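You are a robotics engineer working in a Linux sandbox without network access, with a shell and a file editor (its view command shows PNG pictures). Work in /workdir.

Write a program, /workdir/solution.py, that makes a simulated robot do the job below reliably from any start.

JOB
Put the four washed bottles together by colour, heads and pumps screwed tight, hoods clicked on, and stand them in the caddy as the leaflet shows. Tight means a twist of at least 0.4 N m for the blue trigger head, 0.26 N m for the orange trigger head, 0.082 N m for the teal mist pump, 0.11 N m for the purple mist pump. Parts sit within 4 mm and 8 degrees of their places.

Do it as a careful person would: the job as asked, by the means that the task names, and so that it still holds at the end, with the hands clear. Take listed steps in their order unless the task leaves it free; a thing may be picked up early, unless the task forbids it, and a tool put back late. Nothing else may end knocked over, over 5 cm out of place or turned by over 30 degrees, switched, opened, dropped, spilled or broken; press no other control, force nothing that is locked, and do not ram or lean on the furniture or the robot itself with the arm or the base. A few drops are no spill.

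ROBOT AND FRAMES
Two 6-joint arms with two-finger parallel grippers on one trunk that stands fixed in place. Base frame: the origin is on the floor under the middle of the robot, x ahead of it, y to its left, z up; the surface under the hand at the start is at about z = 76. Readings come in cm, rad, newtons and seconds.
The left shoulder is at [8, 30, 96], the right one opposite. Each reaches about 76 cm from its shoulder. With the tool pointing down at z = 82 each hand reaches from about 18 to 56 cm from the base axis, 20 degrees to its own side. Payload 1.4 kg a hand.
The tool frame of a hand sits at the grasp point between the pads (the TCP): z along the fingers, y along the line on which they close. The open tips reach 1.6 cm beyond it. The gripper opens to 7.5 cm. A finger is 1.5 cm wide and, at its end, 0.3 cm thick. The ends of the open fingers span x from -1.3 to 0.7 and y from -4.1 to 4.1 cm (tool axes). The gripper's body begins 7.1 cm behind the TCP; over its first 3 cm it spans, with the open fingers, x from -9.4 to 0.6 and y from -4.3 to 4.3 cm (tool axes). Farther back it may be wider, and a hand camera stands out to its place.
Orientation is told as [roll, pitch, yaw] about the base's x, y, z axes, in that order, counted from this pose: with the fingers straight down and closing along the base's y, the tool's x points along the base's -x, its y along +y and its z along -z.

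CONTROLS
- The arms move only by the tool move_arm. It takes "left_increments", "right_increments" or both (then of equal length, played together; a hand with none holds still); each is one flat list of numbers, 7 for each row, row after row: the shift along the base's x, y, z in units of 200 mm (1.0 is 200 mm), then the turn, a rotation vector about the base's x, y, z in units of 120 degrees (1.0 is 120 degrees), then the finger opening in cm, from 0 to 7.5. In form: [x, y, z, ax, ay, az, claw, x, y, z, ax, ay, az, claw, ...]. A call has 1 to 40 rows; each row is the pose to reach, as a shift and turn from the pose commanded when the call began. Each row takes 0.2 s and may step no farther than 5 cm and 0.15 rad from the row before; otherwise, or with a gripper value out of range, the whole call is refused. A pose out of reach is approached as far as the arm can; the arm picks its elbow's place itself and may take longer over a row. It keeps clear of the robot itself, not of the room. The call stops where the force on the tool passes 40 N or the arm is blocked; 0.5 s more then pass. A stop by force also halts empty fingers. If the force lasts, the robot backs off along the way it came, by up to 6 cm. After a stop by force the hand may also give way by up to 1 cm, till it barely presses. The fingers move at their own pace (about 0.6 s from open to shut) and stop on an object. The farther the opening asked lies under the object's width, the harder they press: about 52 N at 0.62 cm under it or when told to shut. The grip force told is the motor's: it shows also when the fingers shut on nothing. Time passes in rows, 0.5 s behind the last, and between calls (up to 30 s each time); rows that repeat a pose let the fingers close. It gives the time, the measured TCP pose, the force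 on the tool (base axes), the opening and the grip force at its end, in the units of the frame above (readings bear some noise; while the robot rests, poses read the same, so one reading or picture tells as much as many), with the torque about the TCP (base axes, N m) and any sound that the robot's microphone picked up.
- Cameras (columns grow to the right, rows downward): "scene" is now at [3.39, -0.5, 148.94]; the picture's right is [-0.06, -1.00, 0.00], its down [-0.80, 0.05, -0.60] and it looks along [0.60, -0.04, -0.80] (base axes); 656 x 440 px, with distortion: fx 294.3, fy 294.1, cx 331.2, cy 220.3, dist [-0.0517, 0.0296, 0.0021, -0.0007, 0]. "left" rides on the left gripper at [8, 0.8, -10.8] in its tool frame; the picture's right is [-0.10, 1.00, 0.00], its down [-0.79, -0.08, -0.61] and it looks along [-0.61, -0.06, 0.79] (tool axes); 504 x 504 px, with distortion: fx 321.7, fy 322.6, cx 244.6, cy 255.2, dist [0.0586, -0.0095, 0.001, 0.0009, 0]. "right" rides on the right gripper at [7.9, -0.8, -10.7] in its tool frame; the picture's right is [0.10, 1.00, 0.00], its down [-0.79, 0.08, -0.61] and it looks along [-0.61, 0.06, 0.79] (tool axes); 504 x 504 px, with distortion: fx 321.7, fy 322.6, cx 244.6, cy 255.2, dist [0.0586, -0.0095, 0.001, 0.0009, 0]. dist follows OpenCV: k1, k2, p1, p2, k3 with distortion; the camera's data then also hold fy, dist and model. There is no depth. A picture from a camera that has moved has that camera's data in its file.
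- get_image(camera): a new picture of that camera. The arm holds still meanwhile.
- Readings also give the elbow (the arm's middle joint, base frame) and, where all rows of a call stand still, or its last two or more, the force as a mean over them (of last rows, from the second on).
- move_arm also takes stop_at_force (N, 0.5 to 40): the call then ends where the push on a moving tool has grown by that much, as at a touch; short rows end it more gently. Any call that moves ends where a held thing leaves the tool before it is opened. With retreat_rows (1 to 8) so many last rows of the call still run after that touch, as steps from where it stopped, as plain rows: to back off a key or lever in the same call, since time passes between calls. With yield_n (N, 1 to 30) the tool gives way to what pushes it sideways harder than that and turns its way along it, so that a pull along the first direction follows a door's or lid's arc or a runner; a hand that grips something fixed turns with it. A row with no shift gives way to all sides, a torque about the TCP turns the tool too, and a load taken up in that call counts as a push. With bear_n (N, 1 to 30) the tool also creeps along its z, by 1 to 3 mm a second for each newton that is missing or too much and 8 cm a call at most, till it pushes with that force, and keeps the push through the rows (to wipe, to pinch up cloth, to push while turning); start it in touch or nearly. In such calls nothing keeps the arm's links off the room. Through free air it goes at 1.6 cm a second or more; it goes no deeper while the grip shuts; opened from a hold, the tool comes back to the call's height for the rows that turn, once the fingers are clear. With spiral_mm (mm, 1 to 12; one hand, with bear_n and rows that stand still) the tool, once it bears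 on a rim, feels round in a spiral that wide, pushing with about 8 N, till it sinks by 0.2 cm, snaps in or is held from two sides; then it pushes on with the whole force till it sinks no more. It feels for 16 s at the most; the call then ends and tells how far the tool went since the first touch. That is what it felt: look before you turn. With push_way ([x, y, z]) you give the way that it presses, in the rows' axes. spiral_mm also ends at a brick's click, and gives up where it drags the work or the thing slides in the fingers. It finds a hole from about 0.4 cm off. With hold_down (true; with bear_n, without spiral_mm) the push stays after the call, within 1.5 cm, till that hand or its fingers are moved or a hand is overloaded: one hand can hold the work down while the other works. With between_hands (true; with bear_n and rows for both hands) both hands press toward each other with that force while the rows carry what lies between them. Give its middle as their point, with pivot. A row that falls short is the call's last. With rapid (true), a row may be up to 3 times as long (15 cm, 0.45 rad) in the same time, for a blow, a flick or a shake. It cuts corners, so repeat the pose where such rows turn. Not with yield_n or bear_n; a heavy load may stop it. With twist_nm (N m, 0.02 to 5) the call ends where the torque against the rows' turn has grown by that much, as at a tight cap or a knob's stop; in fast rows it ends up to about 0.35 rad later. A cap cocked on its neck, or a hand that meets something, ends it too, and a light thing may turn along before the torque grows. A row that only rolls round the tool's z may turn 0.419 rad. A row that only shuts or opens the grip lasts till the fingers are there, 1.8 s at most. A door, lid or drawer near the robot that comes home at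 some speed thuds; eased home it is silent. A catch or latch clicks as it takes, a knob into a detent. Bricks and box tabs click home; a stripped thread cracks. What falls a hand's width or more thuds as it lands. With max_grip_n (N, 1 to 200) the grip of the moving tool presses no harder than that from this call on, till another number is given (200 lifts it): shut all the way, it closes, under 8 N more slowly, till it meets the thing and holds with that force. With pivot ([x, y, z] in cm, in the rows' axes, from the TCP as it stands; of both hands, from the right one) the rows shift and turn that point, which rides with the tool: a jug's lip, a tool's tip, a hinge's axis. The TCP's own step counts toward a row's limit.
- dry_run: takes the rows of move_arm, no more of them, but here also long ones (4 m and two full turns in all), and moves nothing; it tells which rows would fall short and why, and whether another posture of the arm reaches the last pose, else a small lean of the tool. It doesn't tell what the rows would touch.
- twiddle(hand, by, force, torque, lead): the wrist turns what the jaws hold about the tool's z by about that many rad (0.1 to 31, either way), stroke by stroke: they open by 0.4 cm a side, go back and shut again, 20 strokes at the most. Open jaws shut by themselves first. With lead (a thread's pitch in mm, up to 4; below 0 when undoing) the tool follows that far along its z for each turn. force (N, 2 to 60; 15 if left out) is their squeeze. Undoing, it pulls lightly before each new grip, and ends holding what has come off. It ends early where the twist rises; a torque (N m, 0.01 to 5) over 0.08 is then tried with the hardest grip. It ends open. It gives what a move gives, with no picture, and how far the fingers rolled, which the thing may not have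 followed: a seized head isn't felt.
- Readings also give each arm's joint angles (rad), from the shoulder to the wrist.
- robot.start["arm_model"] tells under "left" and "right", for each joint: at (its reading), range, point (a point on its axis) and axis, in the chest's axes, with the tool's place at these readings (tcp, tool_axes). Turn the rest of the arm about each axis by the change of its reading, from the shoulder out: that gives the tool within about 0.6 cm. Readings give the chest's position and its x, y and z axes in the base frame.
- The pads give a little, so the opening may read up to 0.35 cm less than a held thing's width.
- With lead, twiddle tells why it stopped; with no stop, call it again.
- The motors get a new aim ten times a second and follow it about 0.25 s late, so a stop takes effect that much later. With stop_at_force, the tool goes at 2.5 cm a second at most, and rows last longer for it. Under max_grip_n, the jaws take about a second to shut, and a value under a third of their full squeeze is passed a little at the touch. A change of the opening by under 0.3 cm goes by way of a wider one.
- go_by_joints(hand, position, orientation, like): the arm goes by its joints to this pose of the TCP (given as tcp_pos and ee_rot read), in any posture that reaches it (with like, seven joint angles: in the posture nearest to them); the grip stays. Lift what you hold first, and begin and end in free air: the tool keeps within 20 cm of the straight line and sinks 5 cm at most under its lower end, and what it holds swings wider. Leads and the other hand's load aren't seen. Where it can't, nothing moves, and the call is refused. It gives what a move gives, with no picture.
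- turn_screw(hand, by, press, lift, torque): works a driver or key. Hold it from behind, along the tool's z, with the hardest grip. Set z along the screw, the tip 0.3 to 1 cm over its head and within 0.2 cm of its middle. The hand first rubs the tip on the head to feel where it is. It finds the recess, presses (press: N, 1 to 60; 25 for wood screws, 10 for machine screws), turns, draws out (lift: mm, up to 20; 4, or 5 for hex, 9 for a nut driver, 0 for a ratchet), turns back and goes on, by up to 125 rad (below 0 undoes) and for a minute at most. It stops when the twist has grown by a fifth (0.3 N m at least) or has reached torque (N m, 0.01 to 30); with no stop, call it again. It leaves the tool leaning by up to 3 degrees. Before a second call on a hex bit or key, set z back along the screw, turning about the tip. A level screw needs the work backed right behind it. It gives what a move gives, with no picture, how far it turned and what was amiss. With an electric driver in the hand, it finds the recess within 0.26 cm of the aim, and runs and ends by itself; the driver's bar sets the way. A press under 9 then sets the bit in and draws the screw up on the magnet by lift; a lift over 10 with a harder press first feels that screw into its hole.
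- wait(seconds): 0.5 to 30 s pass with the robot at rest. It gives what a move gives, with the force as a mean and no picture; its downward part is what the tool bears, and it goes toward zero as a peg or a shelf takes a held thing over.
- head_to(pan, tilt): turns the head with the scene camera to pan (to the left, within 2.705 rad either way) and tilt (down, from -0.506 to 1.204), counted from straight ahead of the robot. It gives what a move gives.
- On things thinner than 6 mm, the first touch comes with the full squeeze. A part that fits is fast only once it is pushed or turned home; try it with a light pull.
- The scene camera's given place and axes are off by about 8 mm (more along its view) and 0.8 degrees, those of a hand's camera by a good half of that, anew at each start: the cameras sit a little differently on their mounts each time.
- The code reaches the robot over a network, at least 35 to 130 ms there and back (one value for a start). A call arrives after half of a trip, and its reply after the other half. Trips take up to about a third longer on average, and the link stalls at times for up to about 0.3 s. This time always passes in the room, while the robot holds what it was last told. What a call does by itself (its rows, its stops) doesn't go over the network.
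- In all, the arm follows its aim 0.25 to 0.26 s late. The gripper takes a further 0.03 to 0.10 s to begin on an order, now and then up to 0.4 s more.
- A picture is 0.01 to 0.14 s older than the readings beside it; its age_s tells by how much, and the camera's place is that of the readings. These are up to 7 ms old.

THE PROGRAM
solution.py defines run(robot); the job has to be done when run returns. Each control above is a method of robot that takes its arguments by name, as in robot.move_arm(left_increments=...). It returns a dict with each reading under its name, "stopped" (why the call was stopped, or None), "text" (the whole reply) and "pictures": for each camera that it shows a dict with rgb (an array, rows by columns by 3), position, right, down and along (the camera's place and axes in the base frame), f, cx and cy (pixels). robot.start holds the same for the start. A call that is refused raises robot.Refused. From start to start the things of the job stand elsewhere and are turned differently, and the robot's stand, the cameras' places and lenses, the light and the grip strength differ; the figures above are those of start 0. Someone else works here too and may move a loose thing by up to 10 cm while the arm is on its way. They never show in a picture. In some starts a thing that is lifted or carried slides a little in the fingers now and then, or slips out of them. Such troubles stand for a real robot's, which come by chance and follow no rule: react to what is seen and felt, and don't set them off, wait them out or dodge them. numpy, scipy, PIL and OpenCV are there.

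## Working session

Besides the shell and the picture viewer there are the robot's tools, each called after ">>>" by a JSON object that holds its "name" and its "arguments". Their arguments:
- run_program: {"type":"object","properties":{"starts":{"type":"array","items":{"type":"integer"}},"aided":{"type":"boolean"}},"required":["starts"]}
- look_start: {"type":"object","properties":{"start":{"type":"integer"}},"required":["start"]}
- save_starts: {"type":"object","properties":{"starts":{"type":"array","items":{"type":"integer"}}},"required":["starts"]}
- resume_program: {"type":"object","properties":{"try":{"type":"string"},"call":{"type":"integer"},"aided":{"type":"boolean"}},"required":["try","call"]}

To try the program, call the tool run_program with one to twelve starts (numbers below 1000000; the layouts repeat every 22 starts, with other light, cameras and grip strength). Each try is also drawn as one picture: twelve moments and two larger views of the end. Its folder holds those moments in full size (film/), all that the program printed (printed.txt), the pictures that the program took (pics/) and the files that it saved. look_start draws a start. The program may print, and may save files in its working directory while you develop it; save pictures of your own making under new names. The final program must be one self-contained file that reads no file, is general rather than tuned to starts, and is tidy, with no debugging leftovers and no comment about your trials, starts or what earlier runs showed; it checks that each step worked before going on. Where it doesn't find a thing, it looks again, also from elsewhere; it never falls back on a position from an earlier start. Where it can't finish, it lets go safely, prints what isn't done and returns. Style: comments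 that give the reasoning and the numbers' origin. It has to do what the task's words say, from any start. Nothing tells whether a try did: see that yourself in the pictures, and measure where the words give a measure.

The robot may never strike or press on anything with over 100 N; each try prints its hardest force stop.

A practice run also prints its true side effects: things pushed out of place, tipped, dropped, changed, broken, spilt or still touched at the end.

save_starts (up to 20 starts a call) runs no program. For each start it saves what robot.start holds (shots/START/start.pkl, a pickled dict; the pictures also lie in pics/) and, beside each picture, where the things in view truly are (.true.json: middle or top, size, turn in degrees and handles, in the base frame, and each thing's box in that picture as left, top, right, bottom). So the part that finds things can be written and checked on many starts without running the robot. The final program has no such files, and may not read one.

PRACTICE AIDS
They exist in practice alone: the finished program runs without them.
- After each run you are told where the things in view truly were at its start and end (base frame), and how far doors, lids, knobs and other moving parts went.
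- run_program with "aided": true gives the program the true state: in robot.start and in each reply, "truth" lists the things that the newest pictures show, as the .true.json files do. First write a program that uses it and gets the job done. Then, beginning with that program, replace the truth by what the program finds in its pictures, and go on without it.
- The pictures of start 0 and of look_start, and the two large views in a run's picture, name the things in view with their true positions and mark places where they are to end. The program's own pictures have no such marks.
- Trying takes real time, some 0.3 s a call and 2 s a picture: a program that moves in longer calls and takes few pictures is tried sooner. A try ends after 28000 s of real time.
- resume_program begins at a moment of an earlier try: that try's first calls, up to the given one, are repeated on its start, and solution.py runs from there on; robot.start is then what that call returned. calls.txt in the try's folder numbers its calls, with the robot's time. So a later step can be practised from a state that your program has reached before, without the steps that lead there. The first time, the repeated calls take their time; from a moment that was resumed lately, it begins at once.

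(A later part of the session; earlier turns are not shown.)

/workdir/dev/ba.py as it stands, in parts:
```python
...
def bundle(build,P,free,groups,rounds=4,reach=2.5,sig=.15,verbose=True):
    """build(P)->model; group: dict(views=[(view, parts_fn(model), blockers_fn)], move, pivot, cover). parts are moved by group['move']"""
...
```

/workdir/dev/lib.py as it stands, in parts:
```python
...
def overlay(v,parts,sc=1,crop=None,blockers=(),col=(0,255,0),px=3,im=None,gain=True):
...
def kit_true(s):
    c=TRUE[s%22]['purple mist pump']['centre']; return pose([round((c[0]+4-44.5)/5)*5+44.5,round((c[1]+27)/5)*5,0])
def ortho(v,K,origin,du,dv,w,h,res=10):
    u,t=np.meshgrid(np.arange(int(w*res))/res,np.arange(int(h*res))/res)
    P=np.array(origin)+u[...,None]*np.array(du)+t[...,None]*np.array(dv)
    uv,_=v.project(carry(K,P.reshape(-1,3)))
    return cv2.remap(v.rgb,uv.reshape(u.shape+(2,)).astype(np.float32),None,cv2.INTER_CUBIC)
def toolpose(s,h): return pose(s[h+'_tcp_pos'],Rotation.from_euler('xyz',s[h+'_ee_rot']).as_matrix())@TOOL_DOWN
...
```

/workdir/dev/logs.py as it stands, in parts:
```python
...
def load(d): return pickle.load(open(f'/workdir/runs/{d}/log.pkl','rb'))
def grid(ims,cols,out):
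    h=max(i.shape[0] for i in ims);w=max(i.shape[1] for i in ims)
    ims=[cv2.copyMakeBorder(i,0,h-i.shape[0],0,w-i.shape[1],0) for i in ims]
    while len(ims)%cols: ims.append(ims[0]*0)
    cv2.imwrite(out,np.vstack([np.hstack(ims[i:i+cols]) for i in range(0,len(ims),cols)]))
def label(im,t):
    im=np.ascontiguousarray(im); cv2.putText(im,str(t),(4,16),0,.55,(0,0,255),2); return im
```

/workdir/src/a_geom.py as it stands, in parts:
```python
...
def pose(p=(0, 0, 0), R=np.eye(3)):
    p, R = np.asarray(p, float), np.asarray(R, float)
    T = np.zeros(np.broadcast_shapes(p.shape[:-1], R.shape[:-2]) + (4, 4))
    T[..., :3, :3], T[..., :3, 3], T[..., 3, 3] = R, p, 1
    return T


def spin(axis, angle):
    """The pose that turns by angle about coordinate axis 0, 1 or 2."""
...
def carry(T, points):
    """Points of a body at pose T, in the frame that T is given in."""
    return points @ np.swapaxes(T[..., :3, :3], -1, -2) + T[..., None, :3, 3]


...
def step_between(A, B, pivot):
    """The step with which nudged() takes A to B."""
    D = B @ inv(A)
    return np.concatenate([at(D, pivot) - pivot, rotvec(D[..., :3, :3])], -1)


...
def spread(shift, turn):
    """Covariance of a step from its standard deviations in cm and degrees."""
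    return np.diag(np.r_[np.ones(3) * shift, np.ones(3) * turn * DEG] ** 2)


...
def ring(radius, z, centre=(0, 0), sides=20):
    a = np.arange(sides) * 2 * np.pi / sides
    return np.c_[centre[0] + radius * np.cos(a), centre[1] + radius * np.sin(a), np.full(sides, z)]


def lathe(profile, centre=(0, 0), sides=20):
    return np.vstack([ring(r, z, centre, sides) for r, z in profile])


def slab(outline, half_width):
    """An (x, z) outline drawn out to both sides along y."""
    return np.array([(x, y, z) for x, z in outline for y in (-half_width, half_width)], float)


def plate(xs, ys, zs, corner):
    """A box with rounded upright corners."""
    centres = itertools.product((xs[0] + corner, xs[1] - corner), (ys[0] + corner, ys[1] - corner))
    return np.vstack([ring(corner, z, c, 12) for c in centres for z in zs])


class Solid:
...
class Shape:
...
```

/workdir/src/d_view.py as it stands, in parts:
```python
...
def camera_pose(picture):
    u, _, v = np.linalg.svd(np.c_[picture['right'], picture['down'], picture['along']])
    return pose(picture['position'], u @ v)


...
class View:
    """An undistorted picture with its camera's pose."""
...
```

View /workdir/v/a.png

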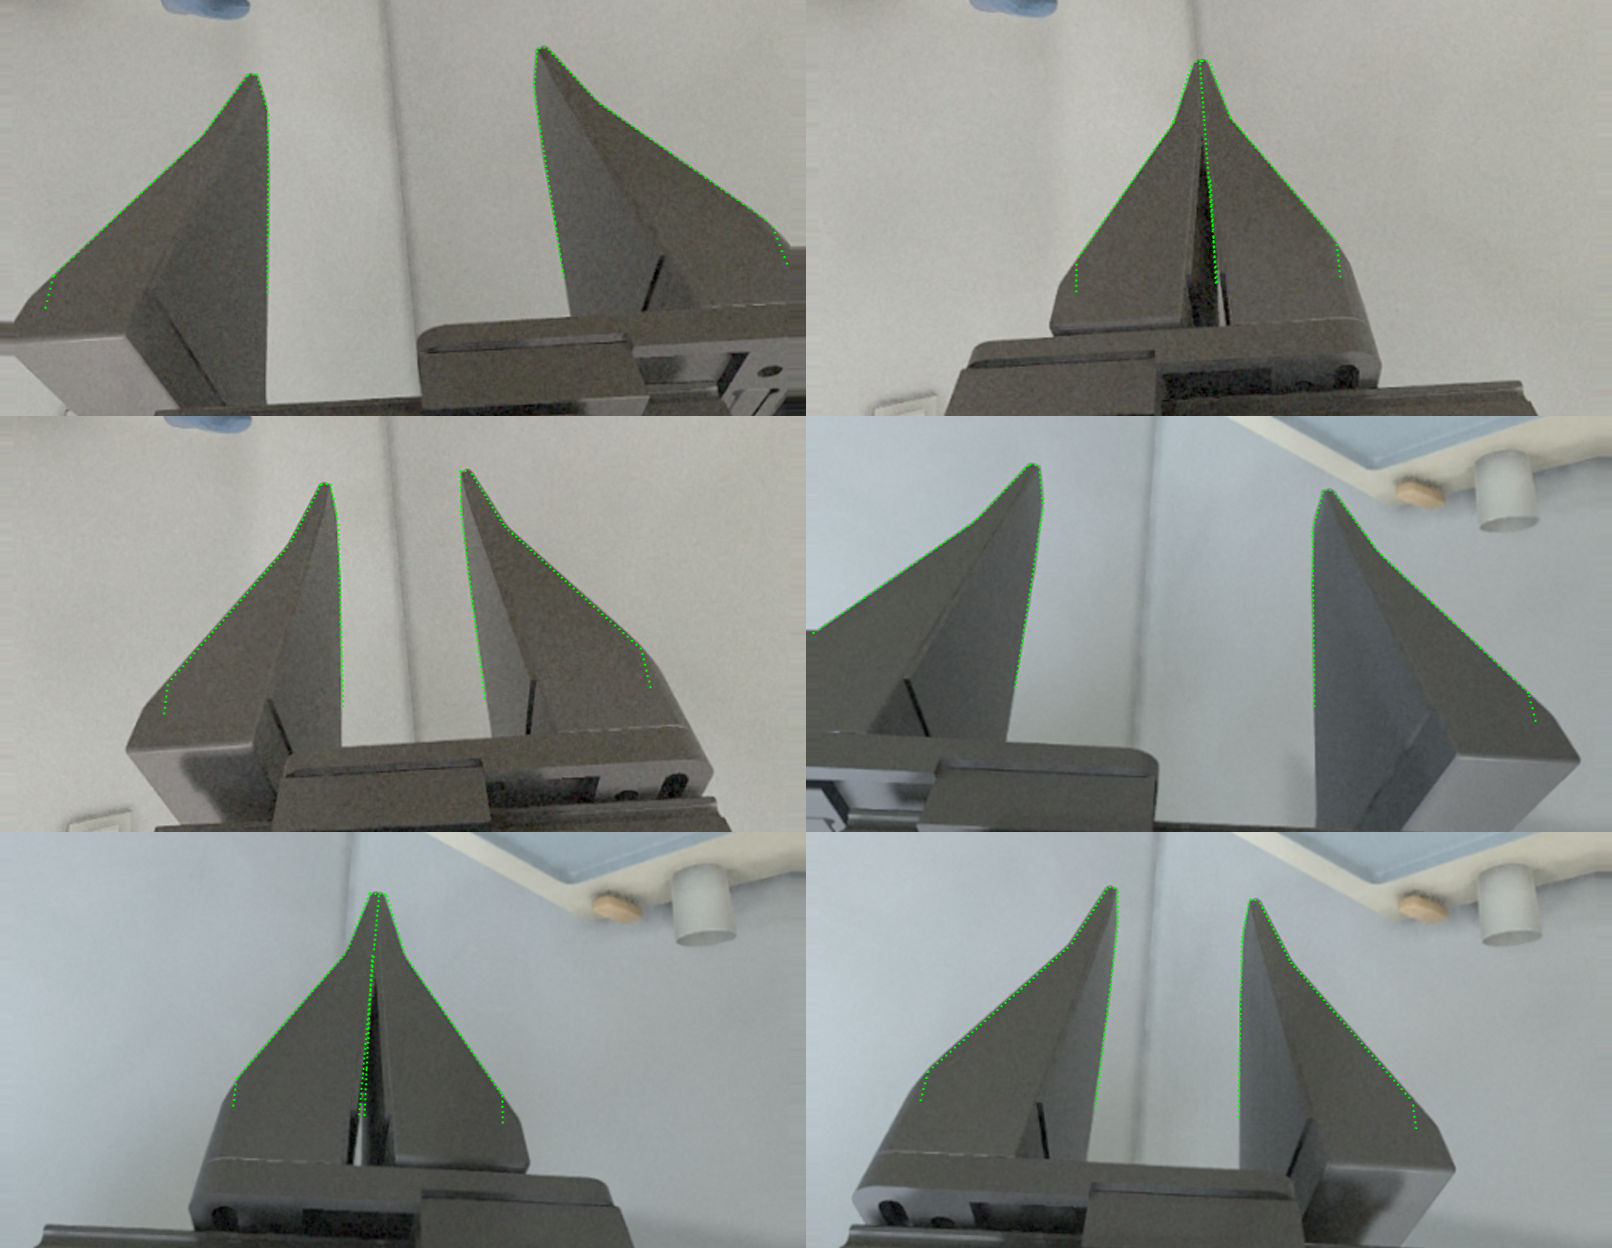

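```bash
cd /workdir; cat > src/c_models.py <<'E'


# ---------------------------------------------------------------------------------------------
# The robot's own shape, in the tool frame, as measured in pictures of it.
# ---------------------------------------------------------------------------------------------

def finger(side):
    """One finger with its inner face at y = 0. A section is z, then the spans in x and y."""
    sections = [box(xs, np.multiply(ys, side), [z]) for z, xs, ys in (
        (1.40, (-0.60, 0.68), (-0.03, 0.22)), (-1.42, (-2.94, 0.80), (0.05, 0.63)),
        (-5.07, (-5.96, 0.82), (0.16, 2.13)), (-5.9, (-7.4, 0.82), (0.2, 2.4)), (-8.5, (-9.5, 0.82), (0.2, 2.4)))]
    shape = Shape([Solid(np.vstack(sections[0:2]), 'dark'), Solid(np.vstack(sections[1:3]), 'dark'),
                   Solid(np.vstack(sections[2:]))])
    shape.sharp[:] = False  # black on black: only the silhouette shows
    return shape


FINGERS = {side: finger(side) for side in (1, -1)}
PALM = Shape([Solid(box((-9.4, 0.9), (-4.4, 4.4), (-9.3, -6.3))),
              Solid(lathe([(3.0, -20), (3.0, -9)], WRIST[:2], 12))])
MOUNT = {hand: pose([7.96, 0.79 * s, -10.73]) @ spin(2, 0.0997 * s) @ spin(1, -0.6575) @ spin(2, np.pi / 2)
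         for hand, s in SIDE.items()}
CAMERA_BODY = {hand: Shape([Solid(carry(MOUNT[hand], box((-1.4, 1.4), (-1.4, 1.4), (-1.7, 0.6)))),
                            Solid(box((-2, 7.5), (-1.2, 1.2), (-11.7, -10.3)))]) for hand in SIDE}


def fingers(T, opening):
    return [(shape, T @ pose([0, side * opening / 2, 0])) for side, shape in FINGERS.items()]
E
cd dev; cat > kit.py <<'E'
from ba import *
P=dict(cx=4.1,cy=14,cr=.8,cb=79.9, r0=2.95,r1=2.05,r2=1.75,r3=2.7,y0=10.2,y1=2.8,
  mx0=-17,mx1=13,my=38, px0=-6.2,px1=-1.8,py0=-30,py1=-17,pz=84.1,pb=83.7,pl0=-29.6,pl1=-17.4, tx0=4.3,tx1=8.7,ty0=-36,ty1=-16,tz=86.6,tb=86.2,tl0=-35.6,tl1=-16.4,pr=.3,lt=.4,
  bx=4.1,by=14,bz=77.2,ex=-20.5)
def build(P):
    globals().update({'_'+k:v for k,v in P.items()})
    caddy=Shape([Solid(plate((-_cx,_cx),(-_cy,_cy),(_cb,80.2),_cr),'white'),Solid(box((-3.8,3.8),(-13.5,13.5),(76.6,79.9)))],
       [ring(r,80.2,(0,y),32) for r,y in ((_r0,_y0),(_r1,_y1),(_r2,-_y1),(_r3,-_y0))])
    def rack(x0,x1,y0,y1,z,b,l0,l1):
        return Shape([Solid(plate((x0,x1),(y0,y1),(b,z),_pr),'grey')]+[Solid(box((x0,x1),(l-_lt/2,l+_lt/2),(76.6,b)),'leg') for l in (l0,l1)])
    mat=Shape([Solid(box((_mx0,_mx1),(-_my,_my),(76,76.6)),'mat')]); mat.sharp[:]=False
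    return [caddy,rack(_px0,_px1,_py0,_py1,_pz,_pb,_pl0,_pl1),rack(_tx0,_tx1,_ty0,_ty1,_tz,_tb,_tl0,_tl1),mat]
def handview(l):
    h=l['cam']; v=View(l['pic'],toolpose(l['state'],h)@MOUNT[h]); I=inv(MOUNT[h])
    v.robot=[(s,T,.6) for s,T in fingers(I,l['state'][h+'_opening'])]+[(PALM,I,.6),(Shape([Solid(box((-9,1),(-12,12),(-9,-6.3)))]),I,0)]
    return v
if __name__=='__main__':
  d=pickle.load(open('../shots/0/start.pkl','rb')); print(inv(toolpose(d,'left'))@camera_pose(d['pictures']['left'])-MOUNT['left'])
  m=build(P); ims=[]; res={}
  for s in [2,7,12,13,15,20]:
    K=kit_true(s)
    for i,l in enumerate(load(f'009_start{s}')):
        if l['tag'] not in('kit','blue head','orange head'): continue
        v=handview(l); T=toolpose(l['state'],l['cam']); t=time.time()
        fs=[Fit([v],[(x,K) for x in m],T[:3,3],spread(.7,3)) for k in range(4)]
        f=max(fs,key=lambda f:f.support*f.count**.3)
        res[s,i]=(f.move,f.support,f.count)
        print(s,i,l['cam'][0],step_between(np.eye(4),inv(f.move),T[:3,3])*[1,1,1,57,57,57],f.count,np.array([g.support for g in fs]),round(time.time()-t,2)) if s in(13,) else 0
        if s==13: ims.append(label(overlay(v,[(x,f.move@K) for x in m]),i))
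  pickle.dump(res,open('reg0.pkl','wb')); print(np.array([r[1] for r in res.values()]))
  grid(ims[:16],4,'../v/a.png')
E
python kit.py
```

```text
[[ 0.   -0.    0.    0.08]
 [ 0.    0.    0.   -0.09]
 [-0.    0.    0.   -0.02]
 [ 0.    0.    0.    0.  ]]
13 9 l [-0.67  0.29  0.16  0.6   0.96  3.75] 291 [0.88 0.87 0.87 0.88] 0.08
13 10 l [-0.02  0.99  0.26  0.78  3.41  3.43] 430 [0.82 0.82 0.83 0.83] 0.1
13 11 l [-0.49  0.43  0.27  1.02  0.57  3.99] 315 [0.92 0.93 0.92 0.93] 0.08
13 12 l [0.38 0.82 0.33 1.55 2.08 4.3 ] 411 [0.85 0.85 0.85 0.85] 0.1
13 13 l [0.23 0.61 0.48 1.22 1.25 3.94] 324 [0.92 0.92 0.92 0.92] 0.1
13 19 r [ 0.54 -0.73  0.47 -1.93  2.76  0.21] 422 [0.84 0.84 0.84 0.84] 0.11
13 20 r [ 0.41 -0.69  0.88 -2.07  1.95  0.09] 338 [0.91 0.91 0.9  0.89] 0.1
13 21 r [-1.01 -0.28  0.37 -1.03  1.45 -0.05] 469 [0.89 0.88 0.89 0.89] 0.11
13 22 r [-0.91 -0.17 -0.12 -1.93  0.74 -0.36] 464 [0.87 0.87 0.86 0.86] 0.11
13 23 r [ 0.1  -0.22  0.81 -0.7   2.05 -0.18] 345 [0.9 0.9 0.9 0.9] 0.1
13 24 r [-0.6  -0.96  0.6  -2.3   1.24 -0.15] 436 [0.84 0.84 0.84 0.84] 0.11
13 25 r [ 0.33 -1.23  0.23 -0.62  2.99 -0.31] 417 [0.75 0.72 0.73 0.74] 0.11
13 26 r [0. 0. 0. 0. 0. 0.] 0 [0. 0. 0. 0.] 0.02
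13 27 r [-1.11  0.1  -0.19 -1.08  1.78  0.32] 333 [0.71 0.84 0.85 0.72] 0.1
13 28 r [-0.82 -0.66  0.31 -1.03  2.43 -0.1 ] 425 [0.83 0.84 0.84 0.84] 0.11
13 29 r [-0.5   0.32  0.65  0.3   1.99  0.21] 364 [0.87 0.88 0.88 0.88] 0.1
13 30 r [-1.08  0.04 -0.17 -0.82  1.96 -0.15] 429 [0.76 0.66 0.81 0.81] 0.11
[0.76 0.86 0.84 0.94 0.8  0.92 0.78 0.77 0.9  0.91 0.95 0.89 0.92 0.88 0.77 0.87 0.77 0.85 0.88 0.78 0.83 0.95 0.97 0.89 0.88 0.9  0.84 0.88 0.81 0.87 0.87 0.88 0.84
 0.9  0.86 0.9  0.94 0.88 0.84 0.93 0.88 0.9  0.81 0.92 0.9  0.95 0.92 0.88 0.83 0.93 0.85 0.92 0.84 0.91 0.89 0.87 0.9  0.84 0.75 0.   0.85 0.84 0.88 0.81 0.89 0.88
 0.87 0.88 0.82 0.9  0.88 0.75 0.95 0.9  0.92 0.84 0.84 0.9  0.8  0.77 0.83 0.74 0.9  0.94 0.84 0.94 0.87 0.93 0.88 0.85 0.86 0.89 0.82 0.98 1.   0.87 0.97 0.8  0.8
 0.74 0.78]
```

View /workdir/v/a.png

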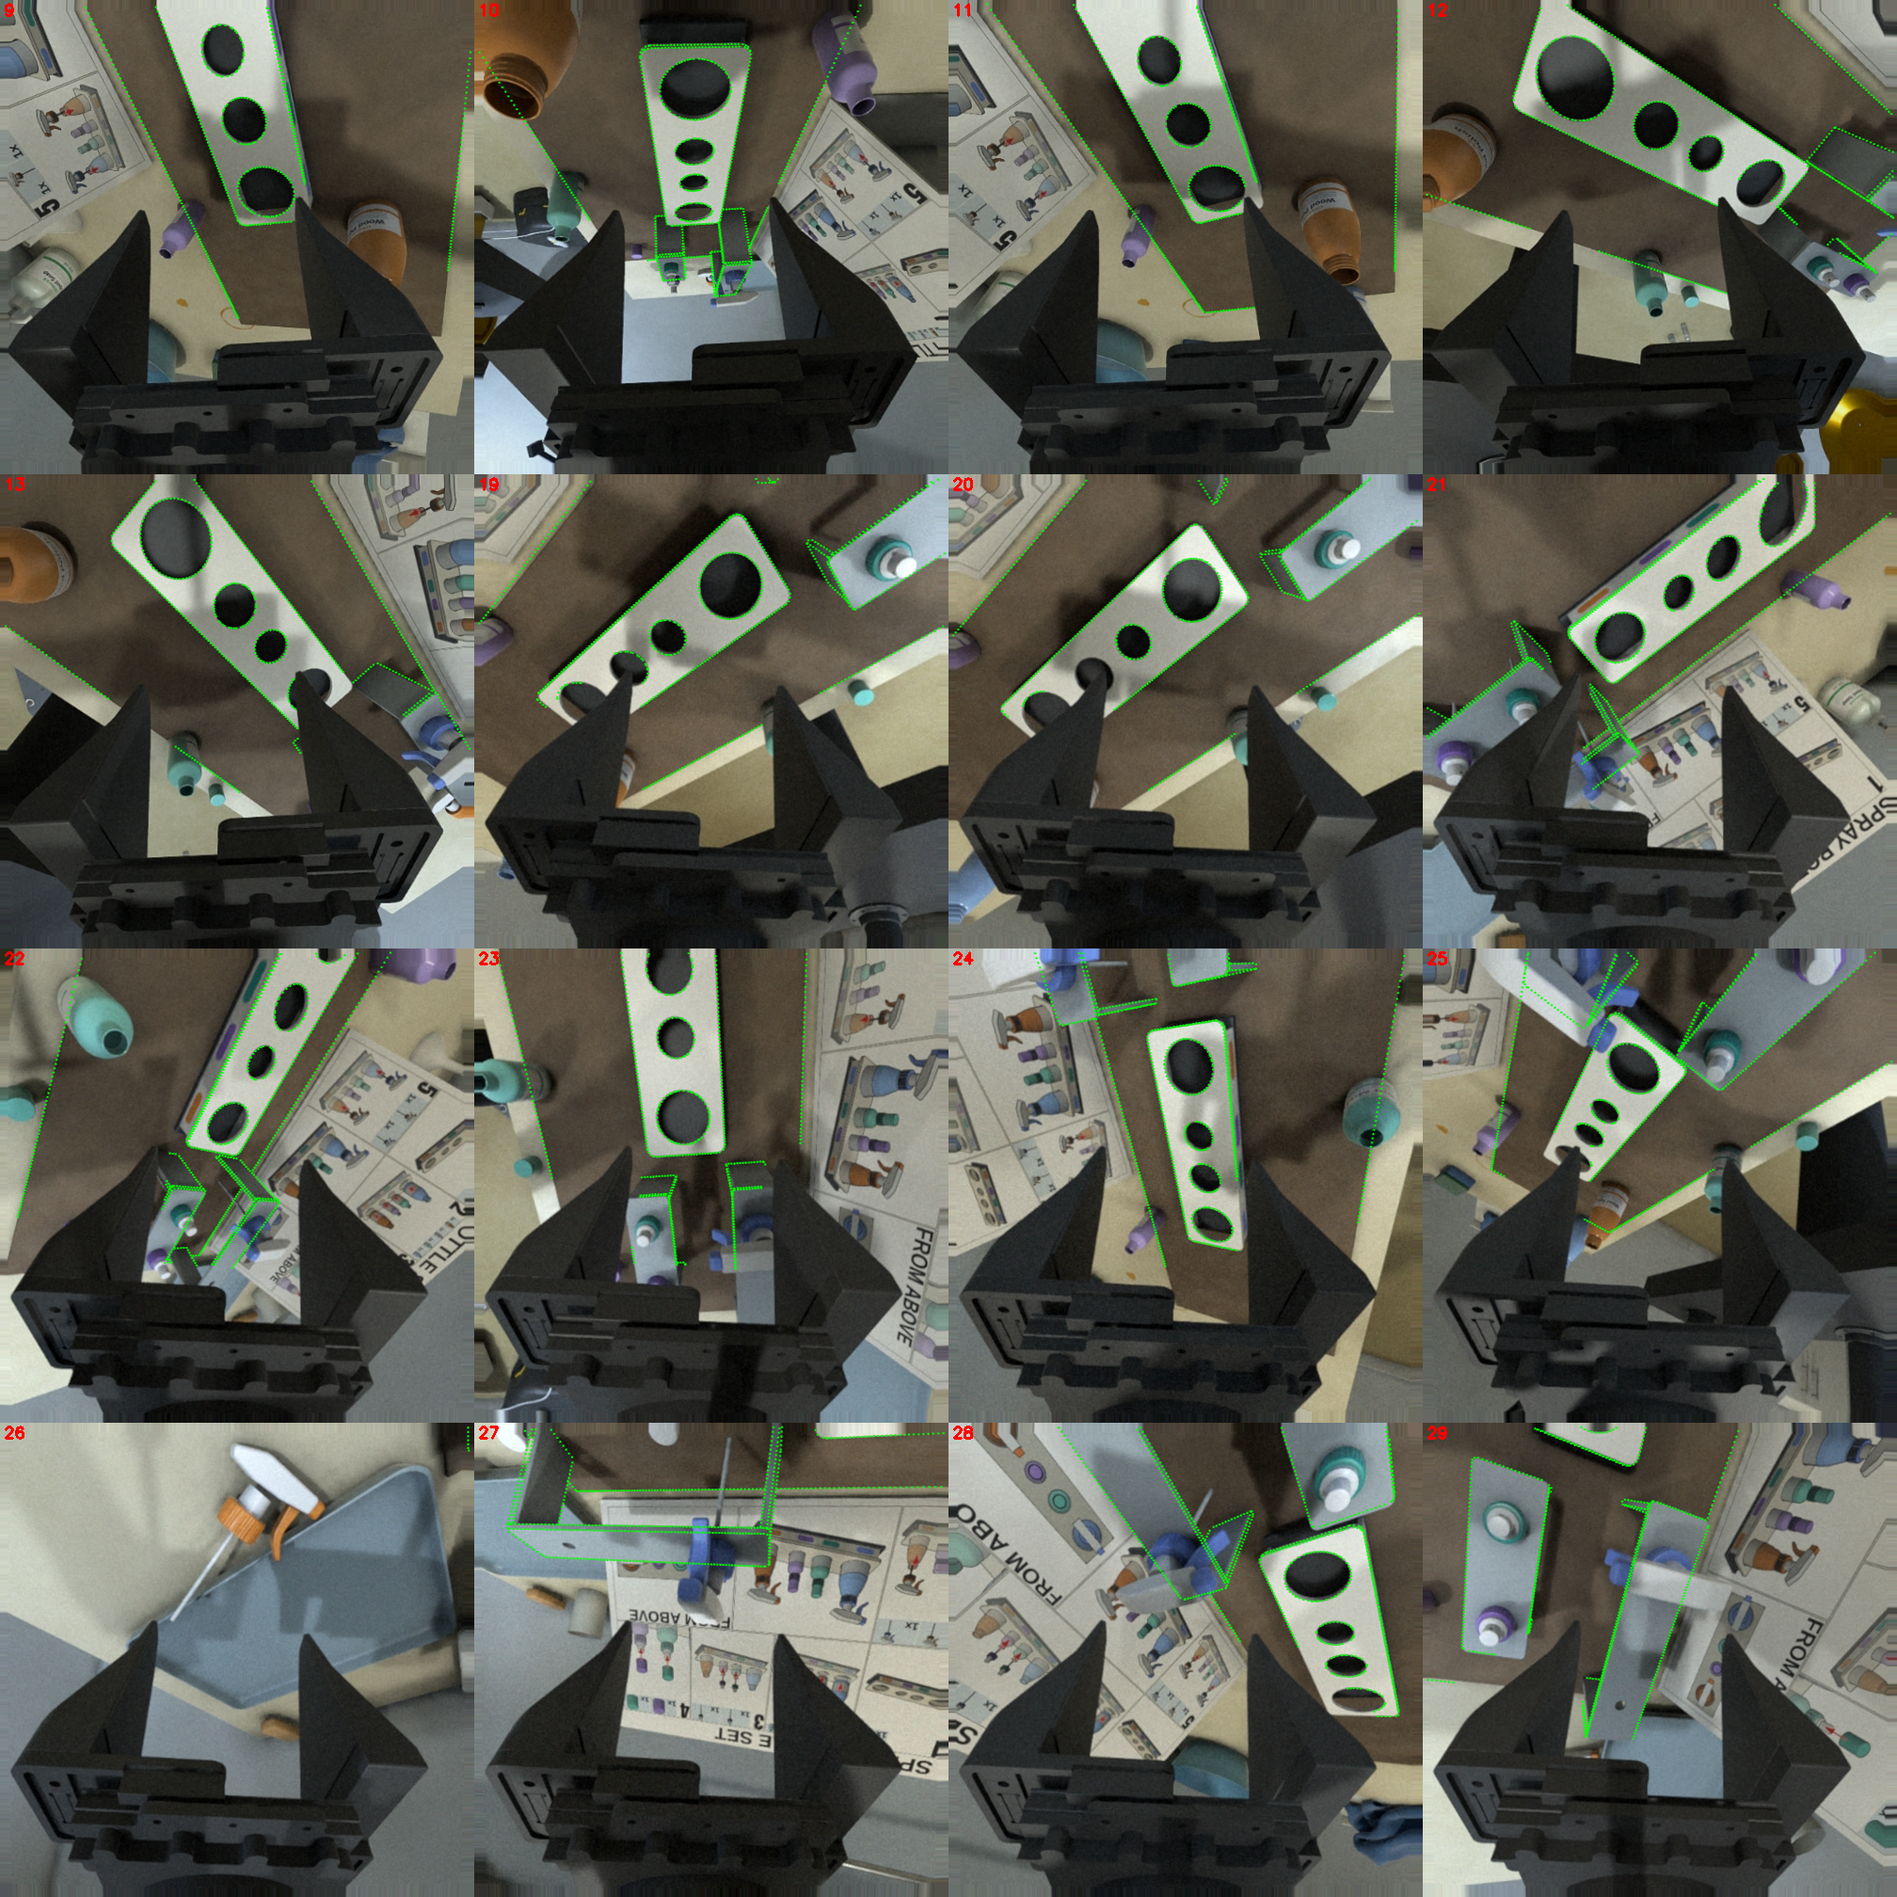

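```bash
cd /workdir/dev; cat > kit2.py <<'E'
from kit import *
res=pickle.load(open('reg0.pkl','rb')); groups=[]; keys=[]
m=build(P)
for s in [2,7,12,13,15,20]:
    K=kit_true(s)
    for i,l in enumerate(load(f'009_start{s}')):
        if l['cam']=='scene':
            v=View(l['pic'],camera_pose(l['pic'])); f=Fit([v],[(x,K) for x in m],v.pose[:3,3],spread(.8,.8))
            groups.append(dict(views=[(v,lambda m,K=K:[(x,K) for x in m],[])],move=f.move,pivot=v.pose[:3,3],cover=spread(.8,.8))); keys.append((s,i))
        elif (s,i) in res and res[s,i][2]>150:
            v=handview(l)
            groups.append(dict(views=[(v,lambda m,K=K:[(x,K) for x in m],[])],move=res[s,i][0],pivot=toolpose(l['state'],l['cam'])[:3,3],cover=spread(1,4))); keys.append((s,i))
        else: continue
        v.cache={}
free=[k for k in P if k not in('cy','my','bx','by','bz','ex','mx0')]
P=bundle(build,P,free,groups,3,2.5)
pickle.dump(dict(zip(keys,[G['move'] for G in groups])),open('reg1.pkl','wb'))
acc=[[],[]]
for G,k in zip(groups,keys):
    v=G['views'][0][0]
    if v.size[0]>600:
        K=G['move']@kit_true(k[0]); acc[0].append(ortho(v,K,[48,66,76.8],[0,-1,0],[-1,0,0],148,72,12).clip(0,255).astype(np.uint8))
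im=np.median(acc[0],0).astype(np.uint8)[...,::-1].copy()
for y in range(60,-81,-10): cv2.line(im,((66-y)*12,0),((66-y)*12,950),(0,0,255),1); cv2.putText(im,str(y),((66-y)*12+2,12),0,.45,(0,255,255),1)
for x in range(40,-31,-10): cv2.line(im,(0,(48-x)*12),(1900,(48-x)*12),(0,0,255),1); cv2.putText(im,str(x),(2,(48-x)*12-2),0,.45,(0,255,255),1)
cv2.imwrite('../v/a.png',im)
E
time python kit2.py
```

```text
rms 0.502 sup 0.426 maxstep 0.184
rms 0.406 sup 0.472 maxstep 0.122
rms 0.385 sup 0.482 maxstep 0.067
cx=4.123±0.00 cr=0.802±0.02 cb=80.205±0.01 r0=2.888±0.00 r1=1.985±0.00 r2=1.682±0.00 r3=2.637±0.00 y0=10.184±0.00 y1=2.795±0.00 mx1=12.905±0.01 px0=-6.194±0.01 px1=-1.785±0.01 py0=-30.012±0.02 py1=-16.978±0.01 pz=84.398±0.01 pb=84.073±0.02 pl0=-29.552±0.02 pl1=-17.452±0.01 tx0=4.338±0.01 tx1=8.729±0.01 ty0=-35.997±0.03 ty1=-15.978±0.01 tz=86.595±0.01 tb=86.189±0.01 tl0=-35.552±0.02 tl1=-16.423±0.01 pr=0.381±0.02 lt=0.386±0.01
real	0m42.999s
user	0m41.530s
sys	0m1.460s
```

View /workdir/v/a.png

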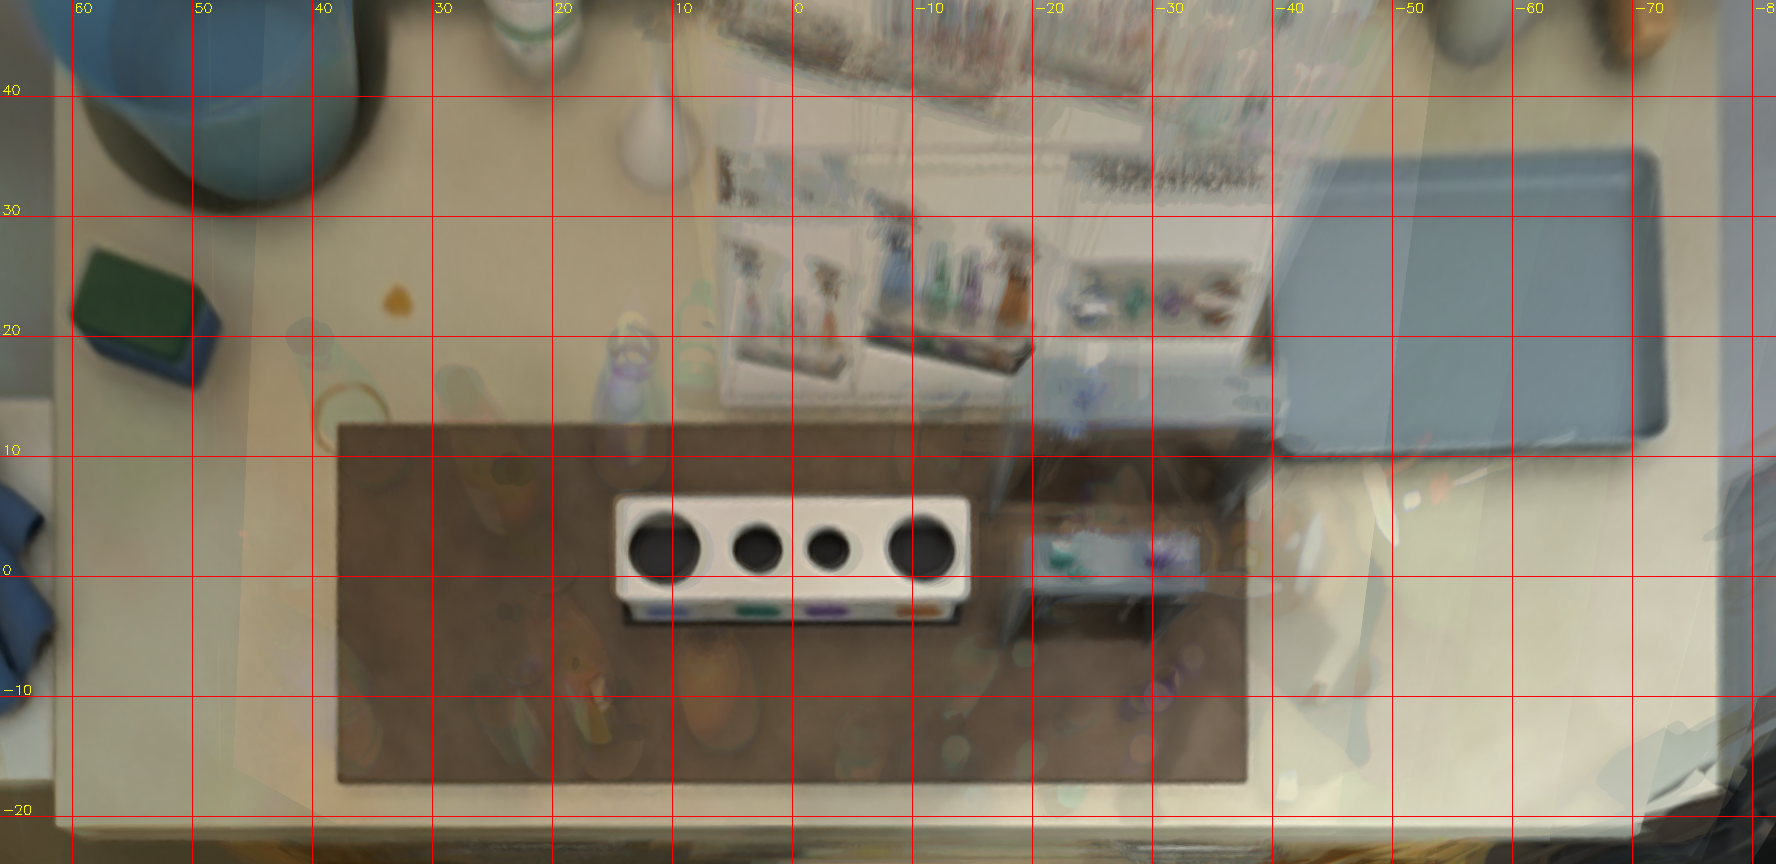

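```bash
cd /workdir; python - <<'E'
p='src/c_models.py'; s=open(p).read()
s+='''

# ---------------------------------------------------------------------------------------------
# The furniture of the job, in the kit frame: the origin lies on the floor under the caddy's
# middle. Mat, racks, leaflet and tray keep their places round the caddy. Sizes are measured
# from pictures, to about half a millimetre.
# ---------------------------------------------------------------------------------------------

BENCH_TOP, MAT_TOP, CADDY_TOP = 76.0, 76.6, 80.2
MAT_X, MAT_Y = (-17, 13), (-38, 38)
BENCH_X, BENCH_Y = (-20.5, 58), (-78, 62)
# The leaflet's order from left to right, with each hole's y and radius.
HOLES = {'blue': (10.2, 2.9), 'teal': (2.8, 2.0), 'purple': (-2.8, 1.7), 'orange': (-10.2, 2.65)}


def rack(xs, ys, top):
    legs = [Solid(box(xs, (y - 0.2, y + 0.2), (MAT_TOP, top - 0.4)), 'leg') for y in (ys[0] + 0.45, ys[1] - 0.45)]
    return Shape([Solid(plate(xs, ys, (top - 0.4, top), 0.4), 'grey')] + legs)


CADDY = Shape([Solid(plate((-4.12, 4.12), (-14, 14), (CADDY_TOP - 0.05, CADDY_TOP), 0.8), 'white'),
               Solid(box((-4.0, 4.0), (-13.7, 13.7), (MAT_TOP, CADDY_TOP - 0.05)))],
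              [ring(radius, CADDY_TOP, (0, y), 32) for y, radius in HOLES.values()])
PUMP_RACK = rack((-6.2, -1.8), (-30, -17), 84.4)
HEAD_RACK = rack((4.3, 8.7), (-36, -16), 86.6)
MAT = Shape([Solid(box(MAT_X, MAT_Y, (MAT_TOP - 0.05, MAT_TOP)), 'mat')])
'''
open(p,'w').write(s)
E
cd dev; cat > kit3.py <<'E'
from kit import *
reg=pickle.load(open('reg1.pkl','rb'))
P=dict(lx0=14.5,lz0=76.2,lx1=33.5,lz1=102.4,ly0=-36,ly1=6,tx=22,ty=-54,ta=3,tw=12.5,tl=16.5,tz=78,tr=2,bx=-20.5,by0=-78,by1=62)
def build(P):
    globals().update({'_'+k:v for k,v in P.items()})
    leaf=Shape([Solid(slab([(_lx0,_lz0),(_lx1,_lz1),(_lx1+.03,_lz1-.03),(_lx0+.03,_lz0-.03)],(_ly1-_ly0)/2)+[0,(_ly1+_ly0)/2,0],'white')])
    tray=Shape([Solid(carry(pose([_tx,_ty,0])@spin(2,_ta*DEG),plate((-_tw,_tw),(-_tl,_tl),(_tz-.05,_tz),_tr)),'tray')])
    bench=Shape([Solid(box((_bx,300),(_by0,_by1),(75.95,76)),'bench')])
    return [CADDY,PUMP_RACK,HEAD_RACK,MAT,leaf,tray,bench]
groups=[];ims=[]
for s in [2,7,12,13,15,20]:
    K=kit_true(s)
    for i,l in enumerate(load(f'009_start{s}')):
        if (s,i) not in reg: continue
        if l['cam']=='scene': v=View(l['pic'],camera_pose(l['pic'])); pv=v.pose[:3,3]
        elif l['cam']=='right': v=handview(l); pv=toolpose(l['state'],l['cam'])[:3,3]
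        else: continue
        groups.append(dict(views=[(v,lambda m,K=K:[(x,K) for x in m],[])],move=reg[s,i],pivot=pv,cover=spread(1,4),key=(s,i)))
P=bundle(build,P,list(P),groups,3,5,sig=.5)
P=bundle(build,P,list(P),groups,2,2.5)
m=build(P)
for G in groups:
    if G['key'] in((13,7),(20,7),(15,8),(20,28),(2,29),(13,27)):
        v,pf,_=G['views'][0]; ims.append(overlay(v,[(s,G['move']@T) for s,T in pf(m)],px=6))
grid(ims,3,'../v/a.png')
E
time python kit3.py
cat > err.py <<'E'
from kit import *
reg=pickle.load(open('reg1.pkl','rb')); data={}
kitm=[CADDY,PUMP_RACK,HEAD_RACK,MAT]
cut=[(Shape([Solid(box((-9.4,1.5),(-9,9),(-9,-5.0)))]),np.eye(4),0)]
mounts={}
for s in [2,7,12,13,15,20]:
    K=kit_true(s); L=load(f'009_start{s}')
    for h in SIDE:
        l=[l for l in L if l['cam']==h and l['tag']=='open'][0]
        f=Fit([View(l['pic'],MOUNT[h])],fingers(np.eye(4),7.5),MOUNT[h][:3,3],spread(.4,.4),cut,3); M=inv(f.move)@MOUNT[h]; mounts[s,h]=M
        prev=None
        for i,l in enumerate(L):
            if l['cam']!=h: continue
            q=np.delete(l['state'][h+'_joint angles'],2)
            if (s,i) in reg:
                v=handview(l); v.pose=inv(reg[s,i])@v.pose; T=toolpose(l['state'],h)
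                f=Fit([v],[(x,K) for x in kitm],T[:3,3],spread(.1,.2)); Tt=inv(f.move)@v.pose@inv(M)
                f=Fit([v],[(x,f.move@K) for x in kitm],T[:3,3],spread(.3,.6),pixels=3)
                data.setdefault((s,h),[]).append(dict(i=i,q=q,T=T,Tt=Tt,W=f.weight,dq=q-prev,F=l['state'][h+'_ft_force'],Q=l['state'][h+'_torque']))
            prev=q
pickle.dump((data,mounts),open('err.pkl','wb'))
E
python err.py
```

```text
rms 0.655 sup 0.462 maxstep 0.236
rms 0.575 sup 0.479 maxstep 0.148
rms 0.558 sup 0.484 maxstep 0.112
lx0=14.308±0.01 lz0=76.65±0.02 lx1=33.542±0.13 lz1=102.662±0.07 ly0=-36.096±0.02 ly1=6.091±0.02 tx=21.745±0.03 ty=-54.231±0.03 ta=3.034±0.05 tw=12.252±0.02 tl=16.618±0.03 tz=77.937±0.03 tr=2.238±0.04 bx=-20.486±0.01 by0=-77.981±0.04 by1=62.033±0.03
rms 0.411 sup 0.452 maxstep 0.051
rms 0.396 sup 0.458 maxstep 0.053
lx0=14.304±0.01 lz0=76.693±0.02 lx1=33.448±0.12 lz1=102.692±0.09 ly0=-36.14±0.02 ly1=6.11±0.02 tx=21.706±0.03 ty=-54.304±0.03 ta=3.007±0.04 tw=12.164±0.02 tl=16.685±0.03 tz=77.97±0.03 tr=2.281±0.04 bx=-20.465±0.01 by0=-77.975±0.04 by1=62.037±0.03
real	0m43.492s
user	0m42.978s
sys	0m0.496s
```

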